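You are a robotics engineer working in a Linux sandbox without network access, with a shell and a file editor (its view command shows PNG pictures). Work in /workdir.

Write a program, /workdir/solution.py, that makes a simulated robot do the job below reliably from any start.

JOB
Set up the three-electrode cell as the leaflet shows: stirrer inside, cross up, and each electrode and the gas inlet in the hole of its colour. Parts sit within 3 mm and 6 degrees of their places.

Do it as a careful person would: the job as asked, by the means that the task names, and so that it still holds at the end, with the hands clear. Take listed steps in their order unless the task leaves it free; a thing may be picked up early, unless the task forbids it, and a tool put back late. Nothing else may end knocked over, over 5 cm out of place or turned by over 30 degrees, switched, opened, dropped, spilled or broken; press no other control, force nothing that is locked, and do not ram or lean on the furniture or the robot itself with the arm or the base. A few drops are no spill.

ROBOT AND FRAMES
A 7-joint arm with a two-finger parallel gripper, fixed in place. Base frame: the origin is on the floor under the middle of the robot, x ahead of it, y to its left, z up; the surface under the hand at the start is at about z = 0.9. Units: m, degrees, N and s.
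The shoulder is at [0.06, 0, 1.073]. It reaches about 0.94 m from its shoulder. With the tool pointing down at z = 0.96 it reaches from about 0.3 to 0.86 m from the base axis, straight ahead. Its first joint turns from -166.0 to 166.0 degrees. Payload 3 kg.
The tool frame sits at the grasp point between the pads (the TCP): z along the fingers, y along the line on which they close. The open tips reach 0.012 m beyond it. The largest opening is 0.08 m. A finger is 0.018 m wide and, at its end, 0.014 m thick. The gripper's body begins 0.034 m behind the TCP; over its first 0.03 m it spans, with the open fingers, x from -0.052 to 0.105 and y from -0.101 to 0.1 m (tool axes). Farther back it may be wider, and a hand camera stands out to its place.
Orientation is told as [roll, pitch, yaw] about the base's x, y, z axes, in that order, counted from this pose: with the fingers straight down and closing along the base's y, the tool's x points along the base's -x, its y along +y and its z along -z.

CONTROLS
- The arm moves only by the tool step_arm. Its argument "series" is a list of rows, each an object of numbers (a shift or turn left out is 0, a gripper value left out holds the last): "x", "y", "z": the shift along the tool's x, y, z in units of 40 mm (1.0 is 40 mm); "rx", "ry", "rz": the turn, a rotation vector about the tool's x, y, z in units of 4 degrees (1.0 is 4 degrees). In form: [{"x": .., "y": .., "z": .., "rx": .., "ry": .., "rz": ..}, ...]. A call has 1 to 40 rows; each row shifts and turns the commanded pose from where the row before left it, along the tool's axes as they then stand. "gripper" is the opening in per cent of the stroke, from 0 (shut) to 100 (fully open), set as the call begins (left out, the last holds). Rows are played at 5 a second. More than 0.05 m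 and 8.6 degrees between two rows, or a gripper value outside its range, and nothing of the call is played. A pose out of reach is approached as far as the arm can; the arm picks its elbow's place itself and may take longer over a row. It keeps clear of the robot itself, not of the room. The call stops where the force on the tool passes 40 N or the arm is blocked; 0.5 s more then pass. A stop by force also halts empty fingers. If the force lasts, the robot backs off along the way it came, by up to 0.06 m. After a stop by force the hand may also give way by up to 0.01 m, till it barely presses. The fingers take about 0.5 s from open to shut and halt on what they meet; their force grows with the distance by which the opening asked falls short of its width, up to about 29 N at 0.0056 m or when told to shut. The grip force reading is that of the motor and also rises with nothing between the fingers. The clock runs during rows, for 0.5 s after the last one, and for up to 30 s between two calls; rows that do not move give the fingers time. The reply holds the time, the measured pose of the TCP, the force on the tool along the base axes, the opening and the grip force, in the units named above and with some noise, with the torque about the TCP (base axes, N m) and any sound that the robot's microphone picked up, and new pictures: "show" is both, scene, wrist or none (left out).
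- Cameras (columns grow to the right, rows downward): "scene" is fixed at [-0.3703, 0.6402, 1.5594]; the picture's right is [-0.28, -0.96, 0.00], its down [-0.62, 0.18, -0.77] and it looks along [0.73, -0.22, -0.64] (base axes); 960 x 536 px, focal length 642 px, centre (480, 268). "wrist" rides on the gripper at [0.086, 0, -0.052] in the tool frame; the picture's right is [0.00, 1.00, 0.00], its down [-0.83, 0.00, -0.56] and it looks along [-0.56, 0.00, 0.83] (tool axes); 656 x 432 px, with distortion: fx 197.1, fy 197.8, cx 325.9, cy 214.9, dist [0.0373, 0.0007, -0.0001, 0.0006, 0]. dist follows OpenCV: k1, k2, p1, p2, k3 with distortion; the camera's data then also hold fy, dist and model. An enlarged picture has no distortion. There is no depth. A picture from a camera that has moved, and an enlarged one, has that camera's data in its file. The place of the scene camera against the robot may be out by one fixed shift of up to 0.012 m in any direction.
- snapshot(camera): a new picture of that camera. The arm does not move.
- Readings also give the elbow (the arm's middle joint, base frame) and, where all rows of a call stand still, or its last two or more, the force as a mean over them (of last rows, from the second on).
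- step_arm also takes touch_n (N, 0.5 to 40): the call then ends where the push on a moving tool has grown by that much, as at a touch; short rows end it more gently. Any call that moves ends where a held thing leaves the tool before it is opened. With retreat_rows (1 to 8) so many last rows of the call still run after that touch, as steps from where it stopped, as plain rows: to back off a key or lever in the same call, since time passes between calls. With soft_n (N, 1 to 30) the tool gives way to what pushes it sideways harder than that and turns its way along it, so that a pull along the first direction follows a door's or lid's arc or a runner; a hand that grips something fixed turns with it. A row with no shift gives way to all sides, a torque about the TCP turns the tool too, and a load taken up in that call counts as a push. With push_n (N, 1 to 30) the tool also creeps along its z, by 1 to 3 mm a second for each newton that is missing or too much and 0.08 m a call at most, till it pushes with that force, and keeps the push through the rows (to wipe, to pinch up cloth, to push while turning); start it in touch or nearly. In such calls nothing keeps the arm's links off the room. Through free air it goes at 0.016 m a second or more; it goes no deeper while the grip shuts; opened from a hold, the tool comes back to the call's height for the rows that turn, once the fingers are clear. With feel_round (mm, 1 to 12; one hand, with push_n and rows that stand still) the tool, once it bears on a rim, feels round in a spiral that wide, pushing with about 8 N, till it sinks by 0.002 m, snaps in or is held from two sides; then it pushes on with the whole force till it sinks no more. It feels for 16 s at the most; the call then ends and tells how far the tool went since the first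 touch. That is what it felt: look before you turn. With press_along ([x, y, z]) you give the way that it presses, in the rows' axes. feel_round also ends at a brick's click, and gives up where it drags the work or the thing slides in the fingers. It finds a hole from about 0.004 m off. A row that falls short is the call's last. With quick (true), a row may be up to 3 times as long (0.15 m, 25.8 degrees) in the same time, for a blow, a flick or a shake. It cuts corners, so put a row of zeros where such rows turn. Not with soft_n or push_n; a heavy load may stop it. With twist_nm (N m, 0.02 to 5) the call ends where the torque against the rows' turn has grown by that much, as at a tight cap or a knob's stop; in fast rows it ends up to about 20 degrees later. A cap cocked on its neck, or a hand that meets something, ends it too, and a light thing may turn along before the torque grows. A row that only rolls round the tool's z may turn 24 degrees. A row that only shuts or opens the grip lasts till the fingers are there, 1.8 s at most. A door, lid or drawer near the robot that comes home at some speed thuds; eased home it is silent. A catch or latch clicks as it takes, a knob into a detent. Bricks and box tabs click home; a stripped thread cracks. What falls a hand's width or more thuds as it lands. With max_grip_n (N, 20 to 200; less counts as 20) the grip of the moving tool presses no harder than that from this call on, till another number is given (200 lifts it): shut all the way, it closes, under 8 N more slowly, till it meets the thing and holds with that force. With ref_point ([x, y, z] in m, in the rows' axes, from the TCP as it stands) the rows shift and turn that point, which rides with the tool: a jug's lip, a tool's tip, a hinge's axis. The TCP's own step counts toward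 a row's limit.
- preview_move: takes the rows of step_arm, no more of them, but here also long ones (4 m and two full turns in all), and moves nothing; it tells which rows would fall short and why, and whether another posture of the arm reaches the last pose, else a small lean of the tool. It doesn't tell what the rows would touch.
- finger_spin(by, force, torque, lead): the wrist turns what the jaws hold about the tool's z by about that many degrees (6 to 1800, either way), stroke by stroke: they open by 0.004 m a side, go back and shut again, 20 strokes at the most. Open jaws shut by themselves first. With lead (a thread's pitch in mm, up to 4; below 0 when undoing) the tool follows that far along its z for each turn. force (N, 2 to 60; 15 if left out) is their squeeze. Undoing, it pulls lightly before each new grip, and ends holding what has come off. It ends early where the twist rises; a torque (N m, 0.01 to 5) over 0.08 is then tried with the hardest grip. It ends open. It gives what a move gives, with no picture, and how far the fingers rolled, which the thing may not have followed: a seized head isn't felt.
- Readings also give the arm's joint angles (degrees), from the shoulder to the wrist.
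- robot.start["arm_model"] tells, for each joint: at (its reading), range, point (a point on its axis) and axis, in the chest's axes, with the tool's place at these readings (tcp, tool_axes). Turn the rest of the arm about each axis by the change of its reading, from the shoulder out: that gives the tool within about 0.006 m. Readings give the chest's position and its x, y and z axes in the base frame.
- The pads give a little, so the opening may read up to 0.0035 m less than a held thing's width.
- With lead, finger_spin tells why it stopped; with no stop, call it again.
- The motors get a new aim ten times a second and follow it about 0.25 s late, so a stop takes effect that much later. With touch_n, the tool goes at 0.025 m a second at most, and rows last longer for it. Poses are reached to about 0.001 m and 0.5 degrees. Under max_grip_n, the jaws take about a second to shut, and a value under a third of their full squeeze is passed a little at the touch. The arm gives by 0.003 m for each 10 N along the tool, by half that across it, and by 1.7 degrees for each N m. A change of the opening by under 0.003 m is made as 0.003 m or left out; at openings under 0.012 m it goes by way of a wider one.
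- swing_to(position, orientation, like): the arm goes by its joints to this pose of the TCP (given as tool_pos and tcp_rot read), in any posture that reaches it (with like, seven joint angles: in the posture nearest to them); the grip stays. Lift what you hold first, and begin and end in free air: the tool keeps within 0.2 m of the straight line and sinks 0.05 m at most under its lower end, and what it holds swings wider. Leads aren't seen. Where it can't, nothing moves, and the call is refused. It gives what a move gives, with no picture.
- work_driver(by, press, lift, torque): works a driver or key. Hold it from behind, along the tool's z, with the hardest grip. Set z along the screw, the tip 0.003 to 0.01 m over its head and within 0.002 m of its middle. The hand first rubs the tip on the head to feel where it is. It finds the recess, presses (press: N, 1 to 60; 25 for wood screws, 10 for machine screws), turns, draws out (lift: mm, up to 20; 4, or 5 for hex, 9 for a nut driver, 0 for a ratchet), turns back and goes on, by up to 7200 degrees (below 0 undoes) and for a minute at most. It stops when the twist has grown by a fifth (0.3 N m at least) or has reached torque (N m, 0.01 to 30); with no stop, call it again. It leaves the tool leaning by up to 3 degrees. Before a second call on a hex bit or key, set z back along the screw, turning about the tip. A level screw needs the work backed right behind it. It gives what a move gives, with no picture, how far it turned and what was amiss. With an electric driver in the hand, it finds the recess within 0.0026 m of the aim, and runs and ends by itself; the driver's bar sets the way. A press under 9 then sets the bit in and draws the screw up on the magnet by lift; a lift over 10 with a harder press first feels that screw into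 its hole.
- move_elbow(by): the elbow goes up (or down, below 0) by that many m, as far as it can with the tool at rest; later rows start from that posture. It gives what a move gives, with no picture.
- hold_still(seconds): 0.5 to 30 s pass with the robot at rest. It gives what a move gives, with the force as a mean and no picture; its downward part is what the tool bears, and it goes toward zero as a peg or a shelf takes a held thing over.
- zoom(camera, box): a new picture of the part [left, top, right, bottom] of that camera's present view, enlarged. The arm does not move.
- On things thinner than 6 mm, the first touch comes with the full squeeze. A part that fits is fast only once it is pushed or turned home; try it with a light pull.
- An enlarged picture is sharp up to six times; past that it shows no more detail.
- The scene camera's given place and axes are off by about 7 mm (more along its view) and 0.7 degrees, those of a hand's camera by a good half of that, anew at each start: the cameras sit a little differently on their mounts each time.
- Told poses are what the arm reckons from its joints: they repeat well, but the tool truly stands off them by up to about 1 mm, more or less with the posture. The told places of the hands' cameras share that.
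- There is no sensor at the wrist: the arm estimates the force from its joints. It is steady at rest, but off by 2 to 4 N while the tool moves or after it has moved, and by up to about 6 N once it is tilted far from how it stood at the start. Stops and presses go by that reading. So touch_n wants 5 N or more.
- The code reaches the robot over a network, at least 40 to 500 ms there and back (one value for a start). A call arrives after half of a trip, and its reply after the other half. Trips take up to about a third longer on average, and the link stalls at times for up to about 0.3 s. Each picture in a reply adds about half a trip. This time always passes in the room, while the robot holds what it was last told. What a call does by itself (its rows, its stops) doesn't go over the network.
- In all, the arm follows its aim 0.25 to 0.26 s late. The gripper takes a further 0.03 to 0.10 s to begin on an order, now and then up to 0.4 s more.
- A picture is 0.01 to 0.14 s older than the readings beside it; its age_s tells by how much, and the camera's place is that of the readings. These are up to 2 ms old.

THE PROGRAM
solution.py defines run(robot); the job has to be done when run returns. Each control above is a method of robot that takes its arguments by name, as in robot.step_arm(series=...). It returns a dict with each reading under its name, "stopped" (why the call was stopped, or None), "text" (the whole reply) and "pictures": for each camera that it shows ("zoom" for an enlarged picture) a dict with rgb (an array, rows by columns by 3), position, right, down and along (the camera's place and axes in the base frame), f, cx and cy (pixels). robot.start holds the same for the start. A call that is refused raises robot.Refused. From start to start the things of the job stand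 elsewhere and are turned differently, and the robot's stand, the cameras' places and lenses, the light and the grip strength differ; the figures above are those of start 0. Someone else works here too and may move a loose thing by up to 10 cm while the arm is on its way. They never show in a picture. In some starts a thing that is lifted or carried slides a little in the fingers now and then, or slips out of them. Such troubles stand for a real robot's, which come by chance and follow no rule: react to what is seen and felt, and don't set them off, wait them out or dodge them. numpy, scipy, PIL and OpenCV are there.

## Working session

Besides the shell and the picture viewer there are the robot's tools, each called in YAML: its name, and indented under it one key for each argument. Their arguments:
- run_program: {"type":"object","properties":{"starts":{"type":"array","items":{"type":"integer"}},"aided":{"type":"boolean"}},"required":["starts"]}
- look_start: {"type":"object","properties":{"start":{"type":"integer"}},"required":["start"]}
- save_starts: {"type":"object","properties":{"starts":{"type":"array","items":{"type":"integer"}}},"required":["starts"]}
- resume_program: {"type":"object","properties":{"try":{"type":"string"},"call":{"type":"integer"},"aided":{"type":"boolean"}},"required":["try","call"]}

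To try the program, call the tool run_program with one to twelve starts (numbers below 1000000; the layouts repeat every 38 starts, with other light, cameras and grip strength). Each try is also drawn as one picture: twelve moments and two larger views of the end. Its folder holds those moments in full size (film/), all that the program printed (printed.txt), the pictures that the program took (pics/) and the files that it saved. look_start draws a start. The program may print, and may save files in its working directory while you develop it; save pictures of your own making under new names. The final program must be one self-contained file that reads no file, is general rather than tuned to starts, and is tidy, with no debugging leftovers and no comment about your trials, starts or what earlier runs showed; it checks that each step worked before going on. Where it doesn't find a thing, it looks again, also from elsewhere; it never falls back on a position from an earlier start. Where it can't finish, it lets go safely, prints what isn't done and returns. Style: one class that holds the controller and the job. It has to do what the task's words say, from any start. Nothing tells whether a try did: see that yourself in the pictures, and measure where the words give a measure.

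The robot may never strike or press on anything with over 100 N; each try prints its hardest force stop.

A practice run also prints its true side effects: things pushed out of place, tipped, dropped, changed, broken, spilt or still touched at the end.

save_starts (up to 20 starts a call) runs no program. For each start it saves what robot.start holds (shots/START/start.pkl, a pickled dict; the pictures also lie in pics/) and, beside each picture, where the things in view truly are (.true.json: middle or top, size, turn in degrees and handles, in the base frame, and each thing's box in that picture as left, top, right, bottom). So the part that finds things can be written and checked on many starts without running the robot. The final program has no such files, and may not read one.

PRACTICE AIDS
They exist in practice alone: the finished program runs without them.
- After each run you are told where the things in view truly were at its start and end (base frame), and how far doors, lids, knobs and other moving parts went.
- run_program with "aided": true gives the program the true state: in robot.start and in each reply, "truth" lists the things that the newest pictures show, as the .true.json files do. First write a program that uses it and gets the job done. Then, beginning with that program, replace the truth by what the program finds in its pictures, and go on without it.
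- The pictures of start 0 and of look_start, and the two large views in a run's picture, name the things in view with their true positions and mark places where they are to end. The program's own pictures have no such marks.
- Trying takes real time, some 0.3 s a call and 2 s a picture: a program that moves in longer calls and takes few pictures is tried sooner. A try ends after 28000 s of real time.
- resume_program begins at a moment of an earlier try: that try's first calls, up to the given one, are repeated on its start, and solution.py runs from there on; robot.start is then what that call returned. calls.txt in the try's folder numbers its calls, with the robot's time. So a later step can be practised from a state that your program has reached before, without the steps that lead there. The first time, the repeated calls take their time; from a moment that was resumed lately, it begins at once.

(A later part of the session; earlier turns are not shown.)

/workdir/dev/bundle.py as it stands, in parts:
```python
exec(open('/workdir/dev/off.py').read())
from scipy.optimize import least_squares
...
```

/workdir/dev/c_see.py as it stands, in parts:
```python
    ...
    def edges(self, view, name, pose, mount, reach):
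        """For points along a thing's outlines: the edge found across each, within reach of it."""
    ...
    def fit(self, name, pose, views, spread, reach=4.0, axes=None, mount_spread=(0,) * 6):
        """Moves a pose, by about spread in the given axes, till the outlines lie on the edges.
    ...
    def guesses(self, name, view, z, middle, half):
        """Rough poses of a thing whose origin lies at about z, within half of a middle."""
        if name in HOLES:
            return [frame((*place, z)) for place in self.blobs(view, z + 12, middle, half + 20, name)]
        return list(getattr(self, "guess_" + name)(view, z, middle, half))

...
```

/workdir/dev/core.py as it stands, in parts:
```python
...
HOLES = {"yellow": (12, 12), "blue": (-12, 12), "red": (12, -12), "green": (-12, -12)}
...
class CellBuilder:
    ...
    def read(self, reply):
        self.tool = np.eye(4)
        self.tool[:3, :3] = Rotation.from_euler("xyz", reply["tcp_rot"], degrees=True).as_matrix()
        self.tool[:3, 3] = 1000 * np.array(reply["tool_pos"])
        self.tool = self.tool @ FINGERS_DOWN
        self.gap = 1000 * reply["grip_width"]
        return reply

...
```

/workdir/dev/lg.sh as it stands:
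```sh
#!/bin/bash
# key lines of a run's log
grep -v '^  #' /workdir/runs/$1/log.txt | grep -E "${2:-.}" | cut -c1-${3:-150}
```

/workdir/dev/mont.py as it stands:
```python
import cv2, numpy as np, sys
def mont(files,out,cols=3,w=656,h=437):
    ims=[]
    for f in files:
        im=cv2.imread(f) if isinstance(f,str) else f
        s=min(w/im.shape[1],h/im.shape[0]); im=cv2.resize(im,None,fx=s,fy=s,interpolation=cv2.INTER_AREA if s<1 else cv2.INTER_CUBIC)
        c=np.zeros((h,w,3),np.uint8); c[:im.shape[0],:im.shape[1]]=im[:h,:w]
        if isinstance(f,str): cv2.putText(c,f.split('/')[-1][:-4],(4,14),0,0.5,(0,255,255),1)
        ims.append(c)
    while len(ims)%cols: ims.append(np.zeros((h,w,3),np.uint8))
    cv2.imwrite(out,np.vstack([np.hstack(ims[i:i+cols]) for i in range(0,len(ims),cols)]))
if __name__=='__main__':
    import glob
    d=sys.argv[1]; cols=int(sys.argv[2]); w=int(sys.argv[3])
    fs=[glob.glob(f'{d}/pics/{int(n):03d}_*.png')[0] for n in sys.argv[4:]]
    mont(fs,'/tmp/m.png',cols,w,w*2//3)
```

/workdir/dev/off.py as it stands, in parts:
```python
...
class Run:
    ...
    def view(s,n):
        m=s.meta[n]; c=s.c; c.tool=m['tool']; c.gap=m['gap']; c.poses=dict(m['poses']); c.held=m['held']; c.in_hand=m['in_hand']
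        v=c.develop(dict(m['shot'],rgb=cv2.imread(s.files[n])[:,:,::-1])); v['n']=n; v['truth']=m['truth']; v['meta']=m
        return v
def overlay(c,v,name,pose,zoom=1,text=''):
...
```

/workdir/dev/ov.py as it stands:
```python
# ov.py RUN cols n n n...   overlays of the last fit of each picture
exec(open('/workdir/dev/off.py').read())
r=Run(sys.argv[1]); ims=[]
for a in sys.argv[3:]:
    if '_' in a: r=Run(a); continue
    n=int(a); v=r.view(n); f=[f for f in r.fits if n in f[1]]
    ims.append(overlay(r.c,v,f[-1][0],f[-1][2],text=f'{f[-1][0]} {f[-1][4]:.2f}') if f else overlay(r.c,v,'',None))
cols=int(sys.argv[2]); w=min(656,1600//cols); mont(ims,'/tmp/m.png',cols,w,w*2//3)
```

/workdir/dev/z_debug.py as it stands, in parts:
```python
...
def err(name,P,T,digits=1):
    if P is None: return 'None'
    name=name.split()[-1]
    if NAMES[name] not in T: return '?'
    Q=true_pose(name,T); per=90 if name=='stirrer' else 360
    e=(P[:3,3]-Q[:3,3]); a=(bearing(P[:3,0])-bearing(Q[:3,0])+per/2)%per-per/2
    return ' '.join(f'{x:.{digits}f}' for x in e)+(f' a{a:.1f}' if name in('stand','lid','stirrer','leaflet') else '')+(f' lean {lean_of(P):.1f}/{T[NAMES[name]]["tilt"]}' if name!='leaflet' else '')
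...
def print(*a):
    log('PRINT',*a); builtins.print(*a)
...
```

```bash
cd /workdir; sed -n '/===== yellow/,$p' runs/013_start3/log.txt | grep -v '^spot \(blue\|red\|green\)\|fit stand' | cut -c1-215 | sed -n '2,36p'; echo; sed -n '/===== lid/,$p' runs/013_start5/log.txt | grep -v '^spot \(blue\|red\|green\|yel\)\|fit stand' | cut -c1-215 | head -24
```

```text
  #107 t212 rows 6  [ 412.7  451.4 1268. ] [-0.3, 3.0, 51.6] F [-1.3, -0.8, 1.4] w 0.0703 0.0  err [ 0.8 -0.4 -0.9] [-0.3 -0.  -0.1]
spot yellow [108, 109, 110, 111] ERR -0.6 -0.6 -0.0 lean 0.0/0
grip yellow r 604 roll 27 slant 0 (30, True) room 4.0
  #112 t218 rows 7  [ 502.5  364.7 1065.9] [0.2, 0.2, 60.1] F [-0.8, 0.0, 1.8] w 0.0703 0.0  err [-0.2  0.1 -0.1] [ 0.2 -0.2  0.1]
  #113 t220 rows 4 {'gripper': 100.0} [ 502.3  364.9 1066. ] [0.2, 0.2, 60.1] F [-0.9, 0.0, 1.8] w 0.0799 0.1 mean force: [-0.87, 0.02, 1.78]
spot yellow [114] ERR -0.1 -0.8 -0.0 lean 0.0/0
grip yellow r 604 roll 27 slant 0 (30, True) room 4.0
  #115 t222 rows 3  [ 568.4  327.7 1046.3] [-0.3, -0.1, 60.2] F [-1.1, 0.4, 2.3] w 0.0799 0.1  err [0.7 0.2 0.3] [-0.3  0.1  0.2]
spot yellow [116] ERR 0.3 -0.5 -0.0 lean 0.0/0
fit yellow [114, 116] share 0.91 moved [-0.1 -0.2 -0.2] ERR 0.2 -0.6 -0.3 lean 0.1/0
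  #117 t226 rows 4 {'gripper': 37.5} [ 568.1  327.9 1046.5] [-0.3, -0.1, 60.2] F [-1.2, 0.4, 2.3] w 0.0296 0.1 mean force: [-1.15, 0.37, 2.28]
  #118 t227 rows 3  [ 568.   326.7 1031.3] [0.1, -0.2, 59.8] F [-2.5, 1.3, 0.7] w 0.0296 0.1  err [-0.6  0.   0.6] [ 0.   0.1 -0.2]
  #119 t230 rows 7 {'touch_n': 7.0} [ 568.2  327.  1005. ] [0.2, -0.2, 59.8] F [-0.5, -0.4, 2.0] w 0.0296 0.0  err [-0.2  0.1 -0.7] [ 0.1  0.  -0. ]
  #120 t232 rows 5 {'touch_n': 7.0} [568.6 327.8 986.1] [0.2, -0.2, 59.8] F [-0.4, 0.3, 1.5] w 0.0296 0.1  err [0.6 0.1 0.4] [ 0.  0. -0.]
  #121 t233 rows 4 {'touch_n': 7.0} [568.3 327.5 975.2] [0.2, -0.2, 59.8] F [0.7, 0.2, 2.7] w 0.0296 0.0  err [ 0.2 -0.  -0.5] [ 0.  0. -0.]
  #122 t236 rows 4 {'gripper': 0.0} [568.3 327.5 975.2] [0.2, -0.2, 59.8] F [0.6, 0.2, 2.6] w 0.0111 43.9 mean force: [0.63, 0.21, 2.66]
  #123 t238 rows 8  [ 568.1  327.3 1031.2] [0.2, -0.2, 59.8] F [-2.5, 0.2, 0.0] w 0.0111 43.8  err [-0.3 -0.1  0. ] [ 0.  0. -0.]
  #124 t242 rows 14  [ 429.4  488.6 1085.6] [0.2, -0.4, 71.3] F [0.2, 0.1, 1.1] w 0.0111 44.2  err [0.1 0.3 0.2] [0.1 0.3 0.1]
fit lid [125] share 0.97 moved [ 0.1 -0.1  0.3] ERR 0.0 0.4 0.3 a0.3 lean 0.1/0
fit yellow [126] share 0.79 moved [-0.  -1.1  1.2] ERR -0.7 -0.6 1.4 lean 0.4/0
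in hand yellow [ 1.3 -0.3 14.2] change [ 1.  -0.3 -1.2] [-0.2  0.1 -0. ]
  #127 t245 rows 2  [ 429.4  489.  1078.4] [-0.1, 0.1, 71.3] F [-0.7, -0.2, 1.6] w 0.0111 44.3  err [-0.4  0.3 -0.1] [-0.1 -0.4  0.2]
  #128 t247 rows 3 {'touch_n': 7.0} [ 429.2  489.6 1070.1] [-0.1, 0.1, 71.3] F [-0.9, 0.7, 0.8] w 0.0111 43.9  err [-0.4  0.1 -0.4] [-0.  0.  0.]
  #129 t249 rows 3 {'touch_n': 7.0} [ 429.5  490.  1065.1] [-0.1, 0.1, 71.3] F [-0.8, -0.6, 0.7] w 0.0111 43.9  err [0.1 0.2 0.6] [-0.  0.  0.]
  #130 t252 rows 14 {'touch_n': 7.0} [ 429.7  489.7 1035.5] [-0.1, 0.1, 71.3] F [-0.6, 0.5, 2.4] w 0.0111 44.4 stopped in row 9: the force on the tool changed by as much as was asked; the commanded pose now lies on 
  #131 t254 rows 8  [ 428.9  490.3 1084.9] [-0.1, 0.1, 71.3] F [-0.7, 1.0, 0.4] w 0.0111 44.3  err [ 0.3 -0.9  0.4] [-0.  0.  0.]
fit lid [132] share 1.00 moved [-0.2 -0.2  0.2] ERR 0.0 -0.1 0.5 a-0.6 lean 0.1/0
fit yellow [133] share 0.86 moved [-0.  -0.1  0.1] ERR -0.2 -1.1 0.8 lean 0.1/0
in hand yellow [ 1.4 -0.3 14.1] change [ 0.1  0.  -0.1] [-0.1 -0.2  0. ]
  #134 t257 rows 2  [ 429.4  489.4 1078.4] [-0.1, 0.1, 70.7] F [-1.6, 0.2, 0.1] w 0.0111 43.8  err [ 0.2  0.3 -0.2] [ 0.  -0.2 -0.5]
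  #135 t259 rows 3 {'touch_n': 7.0} [ 429.   489.3 1070.5] [-0.1, 0.1, 70.8] F [-2.0, -0.7, 1.1] w 0.0111 44.0  err [-0.4 -0.  -0.1] [-0.   0.   0.1]
  #136 t261 rows 3 {'touch_n': 7.0} [ 428.9  490.2 1064.6] [-0.1, 0.1, 70.8] F [-1.4, 0.3, 0.5] w 0.0111 44.1  err [ 0.5 -0.4 -0. ] [ 0. -0. -0.]
  #137 t264 rows 14 {'touch_n': 7.0} [ 429.   490.1 1035.8] [-0.1, 0.1, 70.8] F [-0.9, 2.0, 1.9] w 0.0111 44.4 stopped in row 9: the force on the tool changed by as much as was asked; the commanded pose now lies on 
  #138 t266 rows 8  [ 429.3  490.1 1085.2] [-0.1, 0.1, 70.8] F [-2.4, -1.8, 1.9] w 0.0111 44.2  err [0.1 0.3 0.6] [ 0. -0. -0.]
fit lid [139] share 0.97 moved [0.2 0.1 0.1] ERR 0.2 0.1 0.6 a-0.6 lean 0.1/0

===== lid
  #86 t160 rows 7  [ 443.8  412.5 1275.9] [-0.4, 2.8, 46.9] F [-0.6, -1.1, -0.8] w 0.0186 0.2  err [-0.6 -0.9  0.5] [-0.4  0.2  0. ]
spot lid [87, 88, 89, 90] ERR 1.7 3.3 -2.0 a-0.3 lean 0.5/0
grip lid r 809 roll -47 slant 10 (80, True) room 35.8
  #91 t164 rows 10  [ 455.2  629.1 1006.3] [0.5, -10.0, 13.8] F [-0.5, -0.7, -0.3] w 0.0186 0.0  err [-1.3 -0.1 -1.6] [ 0.2 -0.4  0.1]
  #92 t166 rows 4 {'gripper': 100.0} [ 455.4  628.9 1006.5] [0.5, -10.0, 13.8] F [-0.6, -0.8, -0.3] w 0.0795 0.0 mean force: [-0.55, -0.79, -0.34]
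spot lid [93] ERR -0.5 -0.2 0.2 a-0.2 lean 0.0/0
grip lid r 805 roll -47 slant 10 (80, True) room 39.7
  #94 t168 rows 3  [440.8 700.4 991.2] [-0.1, -10.2, 13.8] F [-1.2, -1.3, -0.9] w 0.0795 0.1  err [ 0.8 -0.1  0. ] [-0.1  0.2  0. ]
spot lid [95] ERR -0.5 -0.1 0.5 a-0.2 lean 0.1/0
fit lid [93, 95] share 1.00 moved [-0.1 -0.1 -0.1] ERR -0.3 -0.1 0.2 a-0.2 lean 0.2/0
  #96 t170 rows 4 {'gripper': 100.0} [440.9 700.3 991.1] [-0.1, -10.2, 13.8] F [-1.3, -1.2, -0.8] w 0.0795 0.1 mean force: [-1.29, -1.2, -0.73]
  #97 t172 rows 3  [442.6 700.8 976.1] [-0.1, -10.2, 13.8] F [-1.3, -0.7, 0.1] w 0.0795 0.1  err [-0.1  0.  -0.1] [-0.1  0.   0. ]
  #98 t174 rows 6 {'touch_n': 7.0} [446.2 702.  951.6] [-0.1, -10.2, 13.8] F [-1.3, -0.5, 0.6] w 0.0795 0.1  err [-0.7 -0.3  0.1] [ 0. -0.  0.]
  #99 t176 rows 6 {'touch_n': 7.0} [450.5 702.9 932.1] [-0.1, -10.2, 13.8] F [-1.5, -0.3, 0.5] w 0.0795 0.1  err [ 0.2 -0.1  0.1] [ 0. -0.  0.]
  #100 t177 rows 4 {'touch_n': 7.0} [452.1 702.9 922.1] [-0.1, -10.2, 13.8] F [-1.0, -0.3, 0.3] w 0.0795 0.0  err [-0.1  0.3 -0. ] [ 0. -0.  0.]
  #101 t179 rows 4 {'gripper': 0.0} [452.1 702.8 921.9] [-0.1, -10.2, 13.8] F [-1.4, -0.7, 0.3] w 0.0585 26.9 mean force: [-1.28, -0.68, 0.35]
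  #102 t181 rows 4  [452.3 702.4 951.7] [-0.1, -10.2, 13.8] F [-0.6, 0.3, -2.1] w 0.0585 26.9  err [ 0.1  0.4 -0.2] [ 0. -0.  0.]
  #103 t182 rows 14  [ 452.7  694.  1012.3] [0.1, -10.2, 15.0] F [-1.0, -1.0, -0.6] w 0.0 20.0 stopped in row 4: the held thing left the tool; the commanded pose is now the measured one
PRINT the lid slipped out of the fingers
PRINT t call last):
  File "solution.py", line 1061, in run
    try: c.run()
         ~~~~~^^
```

```bash
cd /workdir; grep '#130 \|#137 \|#144 ' runs/013_start3/log.txt | cut -c100-420; python3 dev/ov.py 013_start6 3 52 54 013_start2 53 76 62 013_start3 126
```

```text
0.0111 44.4 stopped in row 9: the force on the tool changed by as much as was asked; the commanded pose now lies on the row's line, as far along as the tool got err [-0.2  0.6 21.5] [-0.  0.  0.]
0.0111 44.4 stopped in row 9: the force on the tool changed by as much as was asked; the commanded pose now lies on the row's line, as far along as the tool got err [ 0.4 -0.2 21.7] [ 0. -0. -0.]
0.0111 44.5 stopped in row 9: the force on the tool changed by as much as was asked; the commanded pose now lies on the row's line, as far along as the tool got err [ 0.2 -0.  21.5] [-0.  0.  0.]
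```

View /tmp/m.png

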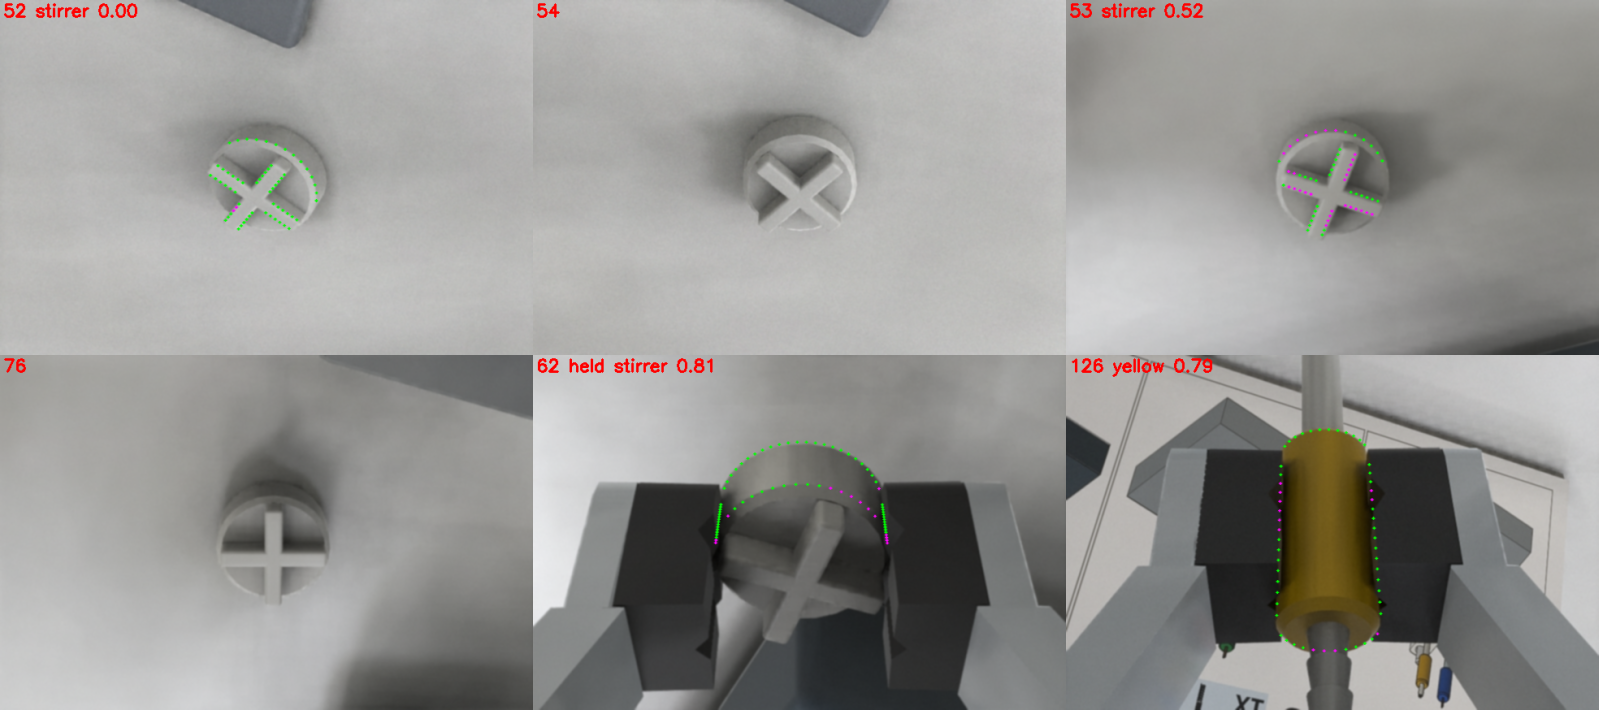

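```bash
cd /workdir/dev; cat > /tmp/t.py <<'E'
exec(open('/workdir/dev/off.py').read())
ims=[]
for run,n in [('013_start6',54),('013_start2',76),('013_start2',53)]:
    r=Run(run); c=r.c; v=r.view(n); old=v['meta']['poses']['stirrer']
    gs=c.guesses('stirrer',v,old[2,3],old[:3,3],18); print(run,n,len(gs))
    for g in gs:
        p,sh,_=c.fit('stirrer',g,[v],(6,6,0,0,0,10),3); print('  ',err('stirrer',g,v['truth']),'->',err('stirrer',p,v['truth']),round(sh,2))
    p,sh,_=c.fit('stirrer',old,[v],(6,6,0,0,0,10),3); m,w=c.edges(v,'stirrer',p,c.mount,1.6); print(round(sh,2),(m[:,7]/w*1.6).round(1)[2::3])
    ims.append(overlay(c,v,'stirrer',p,2)[232:632,356:956])
mont(ims,'/tmp/m.png',3,520,346)
E
python3 /tmp/t.py
```

```text
013_start6 54 1
   9.2 -2.7 0.3 a3.0 lean 0.0/0 -> 7.9 -1.8 0.3 a8.5 lean 0.0/0 0.35
1.0 [ 0.2 -0.1 -0.  -0.   0.1  0.2 -0.  -0.  -0.  -0.1  0.2 -0.1 -0.1 -0.1
 -0.  -0.1  0.1  0.  -0.  -0.1]
013_start2 76 1
   8.4 -2.1 -1.3 a5.0 lean 0.0/0 -> 7.9 -2.5 -1.3 a0.7 lean 0.0/0 0.35
0.95 [ 0.  -0.  -0.2 -0.1  0.   0.6  0.  -0.1  0.   0.   0.1  0.2 -0.2 -0.1
 -0.1 -0.1 -0.3 -0.3 -0.2 -0.1]
013_start2 53 1
   -0.7 0.5 0.8 a3.0 lean 0.0/0 -> -0.4 0.2 0.8 a-0.0 lean 0.0/0 0.79
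0.81 [-0.1 -0.1 -0.6 -0.6 -0.   0.2 -0.1 -0.1 -0.5 -0.3 -0.  -0.1 -0.   0.
 -0.1  0.  -0.1 -0.   0.   0.1]
```

View /tmp/m.png

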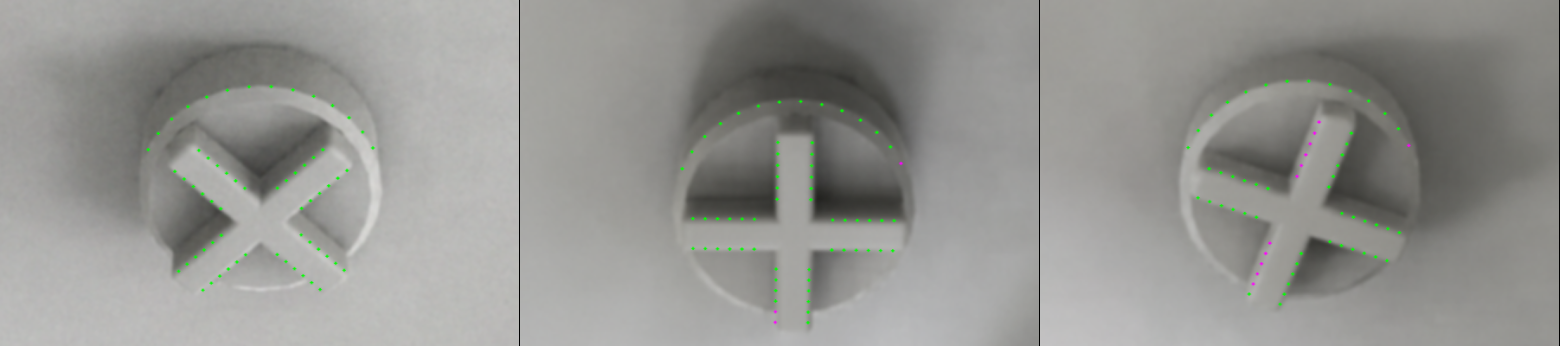

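```bash
cd /workdir; cat > solution.py <<'E'
def run(robot):
    r=robot.start
    for i in range(16):
        r=robot.step_arm(series=[{"z":3/40}])
        print([round(1000*x,1) for x in r["tool_pos"]],r["force"],r["ft_torque"],r.get("joint angles") or r.get("joint_angles"),r["stopped"] or "")
        if r["force"][2]>15: break
E
```

```text
(no output)
```

resume_program:
  try: "013_start3"
  call: 129
  aided: true

```text
start 3: the program ran to its end; ended at 269 s after 16 calls; force stops 0; side effects: ec yellow is still touched; picture: runs/014_start3/film.png
truly, at the start (base frame, m): cell stand middle [0.441, 0.483, 0.957], turned 136.0 degrees; glass cell middle [0.385, 0.692, 0.93], turned 33.0 degrees; stirrer disc middle [0.315, 0.626, 0.907], turned 122.0 degrees; cell lid middle [0.281, 0.516, 0.909], turned 165.0 degrees; reference electrode middle [0.535, 0.4, 0.953], turned -65.0 degrees; working electrode middle [0.551, 0.364, 0.953], turned -65.0 degrees; gas inlet middle [0.568, 0.328, 0.954], turned -65.0 degrees; counter electrode middle [0.585, 0.291, 0.953], turned -65.0 degrees
truly, at the end (base frame, m): cell stand middle [0.441, 0.483, 0.957], turned 136.0 degrees; glass cell middle [0.446, 0.489, 0.96], turned 31.0 degrees; stirrer disc middle [0.446, 0.49, 0.94], turned 44.0 degrees; cell lid middle [0.436, 0.479, 0.992], turned 137.0 degrees; reference electrode middle [0.535, 0.4, 0.953], turned -65.0 degrees; working electrode middle [0.551, 0.364, 0.953], turned -65.0 degrees; gas inlet middle [0.429, 0.489, 0.996], turned -54.0 degrees; counter electrode middle [0.585, 0.291, 0.953], turned -65.0 degrees; electrode holder middle [0.56, 0.346, 0.93], turned -65.0 degrees; electrode cell leaflet middle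 [0.607, 0.678, 1.033], turned -45.0 degrees; lid rest middle [0.278, 0.73, 0.903], turned -45.0 degrees
[429.3, 490.0, 1061.8] [-2.1, 0.0, 2.6] [0.06, -0.18, -0.01] [29.7, 12.9, 25.2, 104.5, -6.2, 64.0, -14.2] 
[429.1, 490.0, 1058.8] [0.0, -1.1, 1.5] [0.08, 0.0, 0.01] [29.7, 13.0, 25.2, 104.8, -6.3, 63.6, -14.1] 
[429.2, 490.1, 1055.7] [-0.8, 0.5, 1.8] [0.07, -0.07, 0.1] [29.8, 13.2, 25.2, 105.1, -6.4, 63.2, -14.0] 
[429.3, 489.9, 1052.9] [-1.2, 1.2, 1.0] [-0.01, -0.1, 0.12] [29.8, 13.3, 25.1, 105.3, -6.4, 62.8, -14.0] 
[429.3, 490.2, 1049.8] [-0.9, -1.3, 0.9] [0.01, -0.04, 0.18] [29.8, 13.5, 25.1, 105.6, -6.5, 62.4, -13.9] 
[429.3, 489.9, 1046.8] [-0.6, 1.0, 0.5] [-0.07, -0.13, 0.01] [29.8, 13.7, 25.1, 105.8, -6.6, 62.0, -13.9] 
[429.3, 490.2, 1044.0] [-1.2, -0.4, 0.6] [0.01, -0.11, 0.23] [29.8, 13.8, 25.1, 106.1, -6.7, 61.6, -13.8] 
[429.3, 490.1, 1040.9] [-1.2, 1.7, 1.6] [-0.24, -0.19, 0.06] [29.9, 14.0, 25.0, 106.3, -6.8, 61.2, -13.7] 
[429.3, 490.1, 1038.3] [-1.1, -0.3, 1.6] [-0.09, -0.2, -0.07] [29.9, 14.1, 25.0, 106.5, -6.9, 60.9, -13.7] 
[429.4, 489.9, 1035.7] [-0.7, -0.8, 3.3] [-0.2, 0.07, 0.09] [29.9, 14.3, 25.0, 106.7, -7.0, 60.6, -13.6] 
[429.3, 489.6, 1035.2] [-1.7, -3.1, 8.5] [-0.34, 0.05, 0.09] [29.9, 14.3, 25.0, 106.7, -7.1, 60.5, -13.5] 
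[429.1, 489.5, 1035.1] [-2.6, -4.7, 13.5] [-0.38, 0.09, 0.09] [30.0, 14.4, 25.0, 106.7, -7.2, 60.5, -13.5] 
[428.7, 489.3, 1026.0] [-1.0, -2.0, 2.6] [-0.23, 0.03, 0.1] [30.0, 14.9, 24.9, 107.4, -7.4, 59.5, -13.3] 
[428.6, 489.6, 1022.6] [-0.8, -3.3, 3.9] [0.04, 0.06, 0.03] [30.0, 15.0, 24.9, 107.7, -7.5, 59.0, -13.2] 
[429.0, 489.5, 1020.6] [-1.7, -6.1, 3.9] [0.13, 0.1, 0.16] [30.0, 15.2, 24.8, 107.7, -7.6, 58.9, -13.2] 
[428.8, 489.4, 1017.1] [-1.7, -4.7, 2.6] [-0.11, 0.18, 0.05] [30.1, 15.4, 24.8, 108.0, -7.7, 58.5, -13.2]
```

```bash
cd /workdir/dev; cat > /tmp/t.py <<'E'
exec(open('/workdir/dev/off.py').read())
r=Run('013_start0'); ns=[n for n,m in r.meta.items() if m['held'] in HOLES]; print([(n,r.meta[n]['held']) for n in ns])
ims=[overlay(r.c,r.view(n),'',None) for n in ns[::2]]
ns=list(r.meta)[-2:]; ims+=[overlay(r.c,r.view(n),'',None) for n in ns[:1]]
im=cv2.imread('/workdir/runs/013_start0/film.png'); print(im.shape); import glob; f=sorted(glob.glob('/workdir/runs/013_start0/film/*')); print(f[-3:])
mont(ims,'/tmp/m.png',3,520,346)
E
python3 /tmp/t.py
```

```text
[(118, 'yellow'), (119, 'yellow'), (125, 'yellow'), (126, 'yellow'), (153, 'blue'), (154, 'blue'), (181, 'red'), (182, 'red'), (209, 'green'), (210, 'green')]
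(1000, 1280, 3)
['/workdir/runs/013_start0/film/09_238s.png', '/workdir/runs/013_start0/film/10_294s.png', '/workdir/runs/013_start0/film/11_336s.png']
```

View /tmp/m.png

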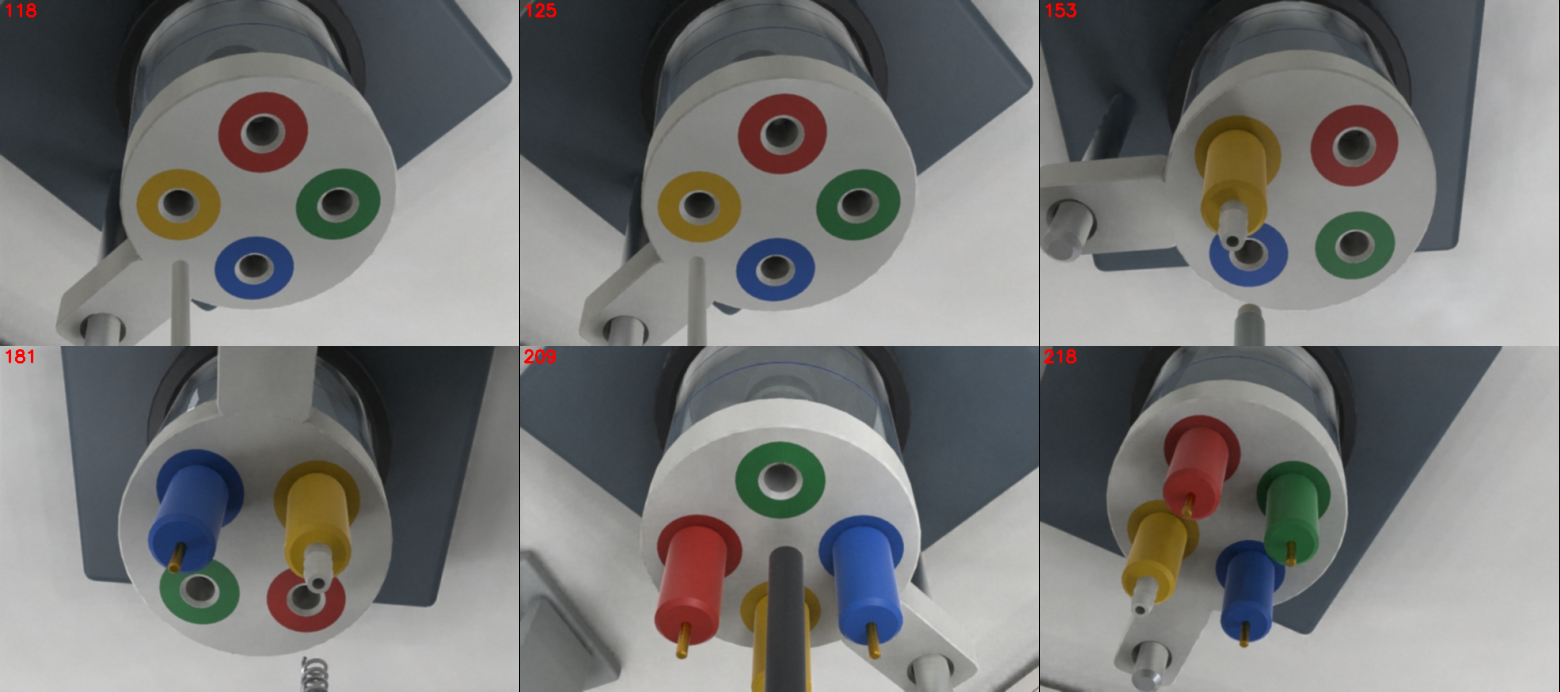

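```bash
cd /workdir; for s in 0 3 5 7 8; do dev/lg.sh 013_start$s '^fit (stirrer|seated glass) \[[0-9]*\]|in hand (stirrer|yel|blue|red|green|lid|glass)' 110 | sed 's/^PRINT //; s/ lean.*//' | cut -c1-90; echo; done | head -64
```

```text
in hand glass [ 0.5  0.5 49.9] change [ 0.7  0.5 -0.3] [-0.1  0.5  0. ]
fit seated glass [43] share 0.88 moved [-0.7  0.5  0. ] ERR -0.2 -0.3 0.6
in hand stirrer [-0.7  1.  22. ] change [-0.   1.  -0.1] [-0.1  2.8  0. ]
fit stirrer [71] share 0.98 moved [0.1 0.2 0. ] ERR -0.3 0.3 0.6 a0.1
in hand lid [ 0.4  0.8 20.7] change [0.4 0.8 0.2] [ 0.   0.2 -0.1]
in hand yellow [ 1.8  0.7 14.4] change [ 1.6  0.7 -1. ] [ 0.  -0.8  0. ]
in hand yellow [ 1.8  0.7 14.3] change [-0.  -0.  -0.1] [ 0.1 -1.1  0. ]
in hand blue [ 1.9  0.6 15.1] change [ 1.4  0.6 -0.5] [ 0.  -0.8 -0. ]
in hand red [ 1.   0.5 15.5] change [ 0.9  0.5 -0.5] [-0.1  0.1 -0. ]
in hand green [ 1.6  0.7 14.5] change [ 1.6  0.7 -1.5] [ 0.1 -0.7  0. ]

in hand glass [ 1.1 -0.3 49.4] change [ 0.9 -0.3 -0.9] [0.1 0.7 0. ]
in hand glass [ 0.2 -0.5 50.2] change [-0.9 -0.2  0.8] [ 0.2 -0.6  0. ]
fit seated glass [50] share 0.96 moved [-0.6  0.4  0. ] ERR -0.5 -0.5 -0.0
in hand stirrer [-0.2 -0.3 21.5] change [-0.7 -0.3  0. ] [-0.   3.2 -0. ]
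fit stirrer [78] share 1.00 moved [0.7 0.9 0. ] ERR 0.3 -0.0 -0.0 a0.3
in hand lid [-0.  -0.5 21. ] change [-0.3 -0.5  0. ] [ 0.2 -0.1 -0.1]
in hand yellow [ 1.3 -0.3 14.2] change [ 1.  -0.3 -1.2] [-0.2  0.1 -0. ]
in hand yellow [ 1.4 -0.3 14.1] change [ 0.1  0.  -0.1] [-0.1 -0.2  0. ]
in hand yellow [ 1.4 -0.3 14.1] change [ 0.1  0.  -0.1] [-0.1 -0.2 -0. ]

in hand glass [-0.6 -0.1 50.1] change [ 0.2 -0.1 -0.1] [ 0.1 -0.2 -0. ]
fit seated glass [57] share 0.77 moved [-0.9 -0.2  0. ] ERR -0.5 0.2 0.0
in hand stirrer [ 0.2  0.1 21.7] change [-0.3  0.1 -0.2] [ 0.   3.1 -0. ]
fit stirrer [85] share 0.82 moved [-1.   0.1  0. ] ERR -0.1 0.1 0.0 a-0.1

in hand glass [ 1.  -0.4 49.3] change [ 0.6 -0.4 -0.7] [-0.2  0.4  0. ]
in hand glass [ 1.  -0.6 49.3] change [ 0.1 -0.2  0. ] [0.2 0.2 0. ]
fit seated glass [50] share 0.85 moved [-0.7 -0.5  0. ] ERR 0.6 -0.5 -0.1
in hand stirrer [ 0.1 -0.7 21.8] change [-0.1 -0.7 -0.3] [ 0.1  3.  -0. ]
fit stirrer [78] share 1.00 moved [-1.   1.9  0. ] ERR 0.3 -0.4 -0.1 a-0.3
in hand lid [-0.6 -0.5 20.6] change [-0.1 -0.5 -0.1] [ 0.1  0.1 -0.2]
in hand lid [-4.1 -0.6 20. ] change [-3.5 -0.1 -0.6] [  0.2 -15.2   1. ]
in hand yellow [ 0.  -0.4 15.4] change [ 1.  -0.4 -1. ] [-0.1 -0.4 -0. ]
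in hand yellow [ 0.1 -0.3 15.3] change [ 0.1  0.  -0.1] [-0.1 -0.8  0. ]
in hand yellow [ 0.1 -0.3 15.2] change [ 0.   0.  -0.1] [-0.1 -0.6  0. ]
in hand blue [ 1.4 -0.4 14.5] change [ 1.2 -0.4 -1.3] [-0.1  0.2  0. ]
in hand blue [ 1.8 -0.4 14.2] change [ 0.4  0.  -0.3] [-0.1 -0.7  0. ]
in hand red [ 1.3 -0.3 14.4] change [ 1.4 -0.3 -1.6] [-0.2  0.4  0. ]
in hand green [ 0.9 -0.  15.8] change [ 0.6 -0.  -0.3] [-0.1  0.9 -0. ]

in hand glass [ 0.1  0.2 49.5] change [ 0.9  0.2 -0.5] [ 0.1  0.6 -0. ]
fit seated glass [43] share 1.00 moved [0.3 0.4 0. ] ERR -0.6 0.0 0.2
in hand stirrer [-5.1  0.2 16.8] change [-2.8  0.2  1.6] [-0.  6. -0.]
in hand stirrer [-0.2  0.4 20.9] change [-0.2  0.4 -0.8] [-0.   3.3  0. ]
fit stirrer [112] share 0.98 moved [ 1.1 -1.4  0. ] ERR -0.7 0.4 0.2 a-0.1
in hand lid [-0.2  0.3 19.9] change [ 0.   0.3 -0.2] [-0.1 -0.1 -0.2]
in hand yellow [ 1.5  0.3 15.4] change [ 1.3  0.3 -1.1] [ 0.  -0.2 -0. ]
in hand blue [ 1.   0.3 15. ] change [ 1.2  0.3 -1. ] [ 0.  -0.5  0. ]
in hand blue [ 1.2  0.3 14.8] change [ 0.2 -0.  -0.2] [ 0.1 -0.9  0. ]
in hand red [ 0.9  0.2 15.4] change [ 1.2  0.2 -1. ] [ 0. -1.  0.]
in hand green [ 0.9  0.1 14.7] change [ 0.8  0.1 -1.2] [ 0.  -1.1  0. ]
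```

```bash
cd /workdir; for s in 7 8; do awk '/===== stirrer/{b=""} {b=b"\n"$0} /===== lid/{print b; exit}' runs/013_start$s/log.txt | tail -13 | sed 's/mean force.*//; s/F \[[^]]*\]//' | cut -c1-150; done
```

```text
  #68 t124 rows 16  [ 408.5  519.9 1050.1] [0.0, 0.1, 121.7]  w 0.0151 24.2  err [-0.5  0.2 -0. ] [0.  0.1 0.2]
fit stand [69] share 0.79 moved [ 0.1 -0.3  0. ] ERR 1.2 0.1 -0.1 a-0.4 lean 0.0/0
fit held stirrer [70] share 0.72 moved [0.5 0.5 0.3] ERR 1.2 0.2 1.3 a-0.3 lean 2.9/1
in hand stirrer [ 0.1 -0.7 21.8] change [-0.1 -0.7 -0.3] [ 0.1  3.  -0. ]
  #71 t126 rows 3  [ 408.   518.8 1032.4] [-0.1, -3.1, 121.7]  w 0.0151 24.2  err [ 0.4 -0.1 -0.4] [-0.1  0.3  0.1]
  #72 t127 rows 3 {'touch_n': 7.0} [ 408.2  518.  1024.7] [-0.1, -3.1, 121.7]  w 0.0151 23.3  err [-0.3 -0.3 -0. ] [ 0. -0.  0.]
  #73 t129 rows 3 {'touch_n': 7.0} [ 407.8  518.3 1018.9] [-0.1, -3.1, 121.7]  w 0.0151 23.8  err [ 0.2 -0.4  0.1] [ 0. -0.  0.]
  #74 t132 rows 10 {'touch_n': 7.0} [407.9 518.6 984.4] [-0.1, -3.1, 121.7]  w 0.0151 24.1  err [ 0.4 -0.2 -0.4] [ 0. -0.  0.]
  #75 t133 rows 4 {'gripper': 22.875000000000004} [407.9 518.7 984.5] [-0.1, -3.1, 121.7]  w 0.0183 0.1 
  #76 t136 rows 7  [ 408.7  518.1 1044.5] [-0.1, -3.1, 121.7]  w 0.0183 0.0  err [-0.9  0.4  0. ] [ 0. -0.  0.]
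  #77 t139 rows 11  [ 443.8  582.2 1058.6] [0.0, 0.1, 56.0]  w 0.0183 0.0  err [ 0.2 -0.5  0.3] [ 0.  -0.1 -0.2]
fit stirrer [78] share 1.00 moved [-1.   1.9  0. ] ERR 0.3 -0.4 -0.1 a-0.3 lean 0.0/0
===== lid
  #102 t175 rows 14  [ 223.   514.3 1049.6] [-0.1, 0.0, 83.2]  w 0.015 35.4  err [-0.2  0.9 -0.3] [-0.1 -0.1  0. ]
fit stand [103] share 0.72 moved [0.1 0.1 0. ] ERR -0.1 0.3 0.2 a0.3 lean 0.0/0
fit held stirrer [104] share 0.76 moved [-0.3  0.2  0.8] ERR -0.3 0.5 0.7 a0.3 lean 3.4/0
PRINT in hand stirrer [-0.2  0.4 20.9] change [-0.2  0.4 -0.8] [-0.   3.3  0. ]
  #105 t177 rows 3  [ 222.1  512.7 1032.5] [0.4, -3.6, 83.1]  w 0.015 35.1  err [-0.6 -0.2  0.5] [ 0.4  0.2 -0.2]
  #106 t179 rows 4 {'touch_n': 7.0} [ 222.6  513.8 1023.4] [0.4, -3.5, 83.1]  w 0.015 34.8  err [ 0.5  0.  -0.7] [ 0.  -0.1 -0. ]
  #107 t180 rows 3 {'touch_n': 7.0} [ 222.2  513.4 1018.4] [0.4, -3.6, 83.1]  w 0.015 35.1  err [ 0.1 -0.3  0.3] [-0.   0.1  0. ]
  #108 t183 rows 10 {'touch_n': 7.0} [223.3 512.6 984. ] [0.4, -3.5, 83.1]  w 0.015 35.0  err [-0.5  0.9 -0. ] [ 0.  -0.1 -0. ]
  #109 t184 rows 4 {'gripper': 22.750000000000004} [223.3 512.6 984.8] [0.2, -3.5, 83.1]  w 0.018 0.1 
  #110 t186 rows 7  [ 223.5  511.9 1043.8] [0.4, -3.5, 83.1]  w 0.018 0.0  err [-0.7  0.3 -1. ] [ 0.2  0.  -0. ]
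  #111 t188 rows 4  [ 243.5  581.  1064.3] [-0.4, 0.2, 72.7]  w 0.018 0.0  err [ 0.4 -0.7 -0.4] [-0.4 -0.2  0.2]
fit stirrer [112] share 0.98 moved [ 1.1 -1.4  0. ] ERR -0.7 0.4 0.2 a-0.1 lean 0.0/0
===== lid
```

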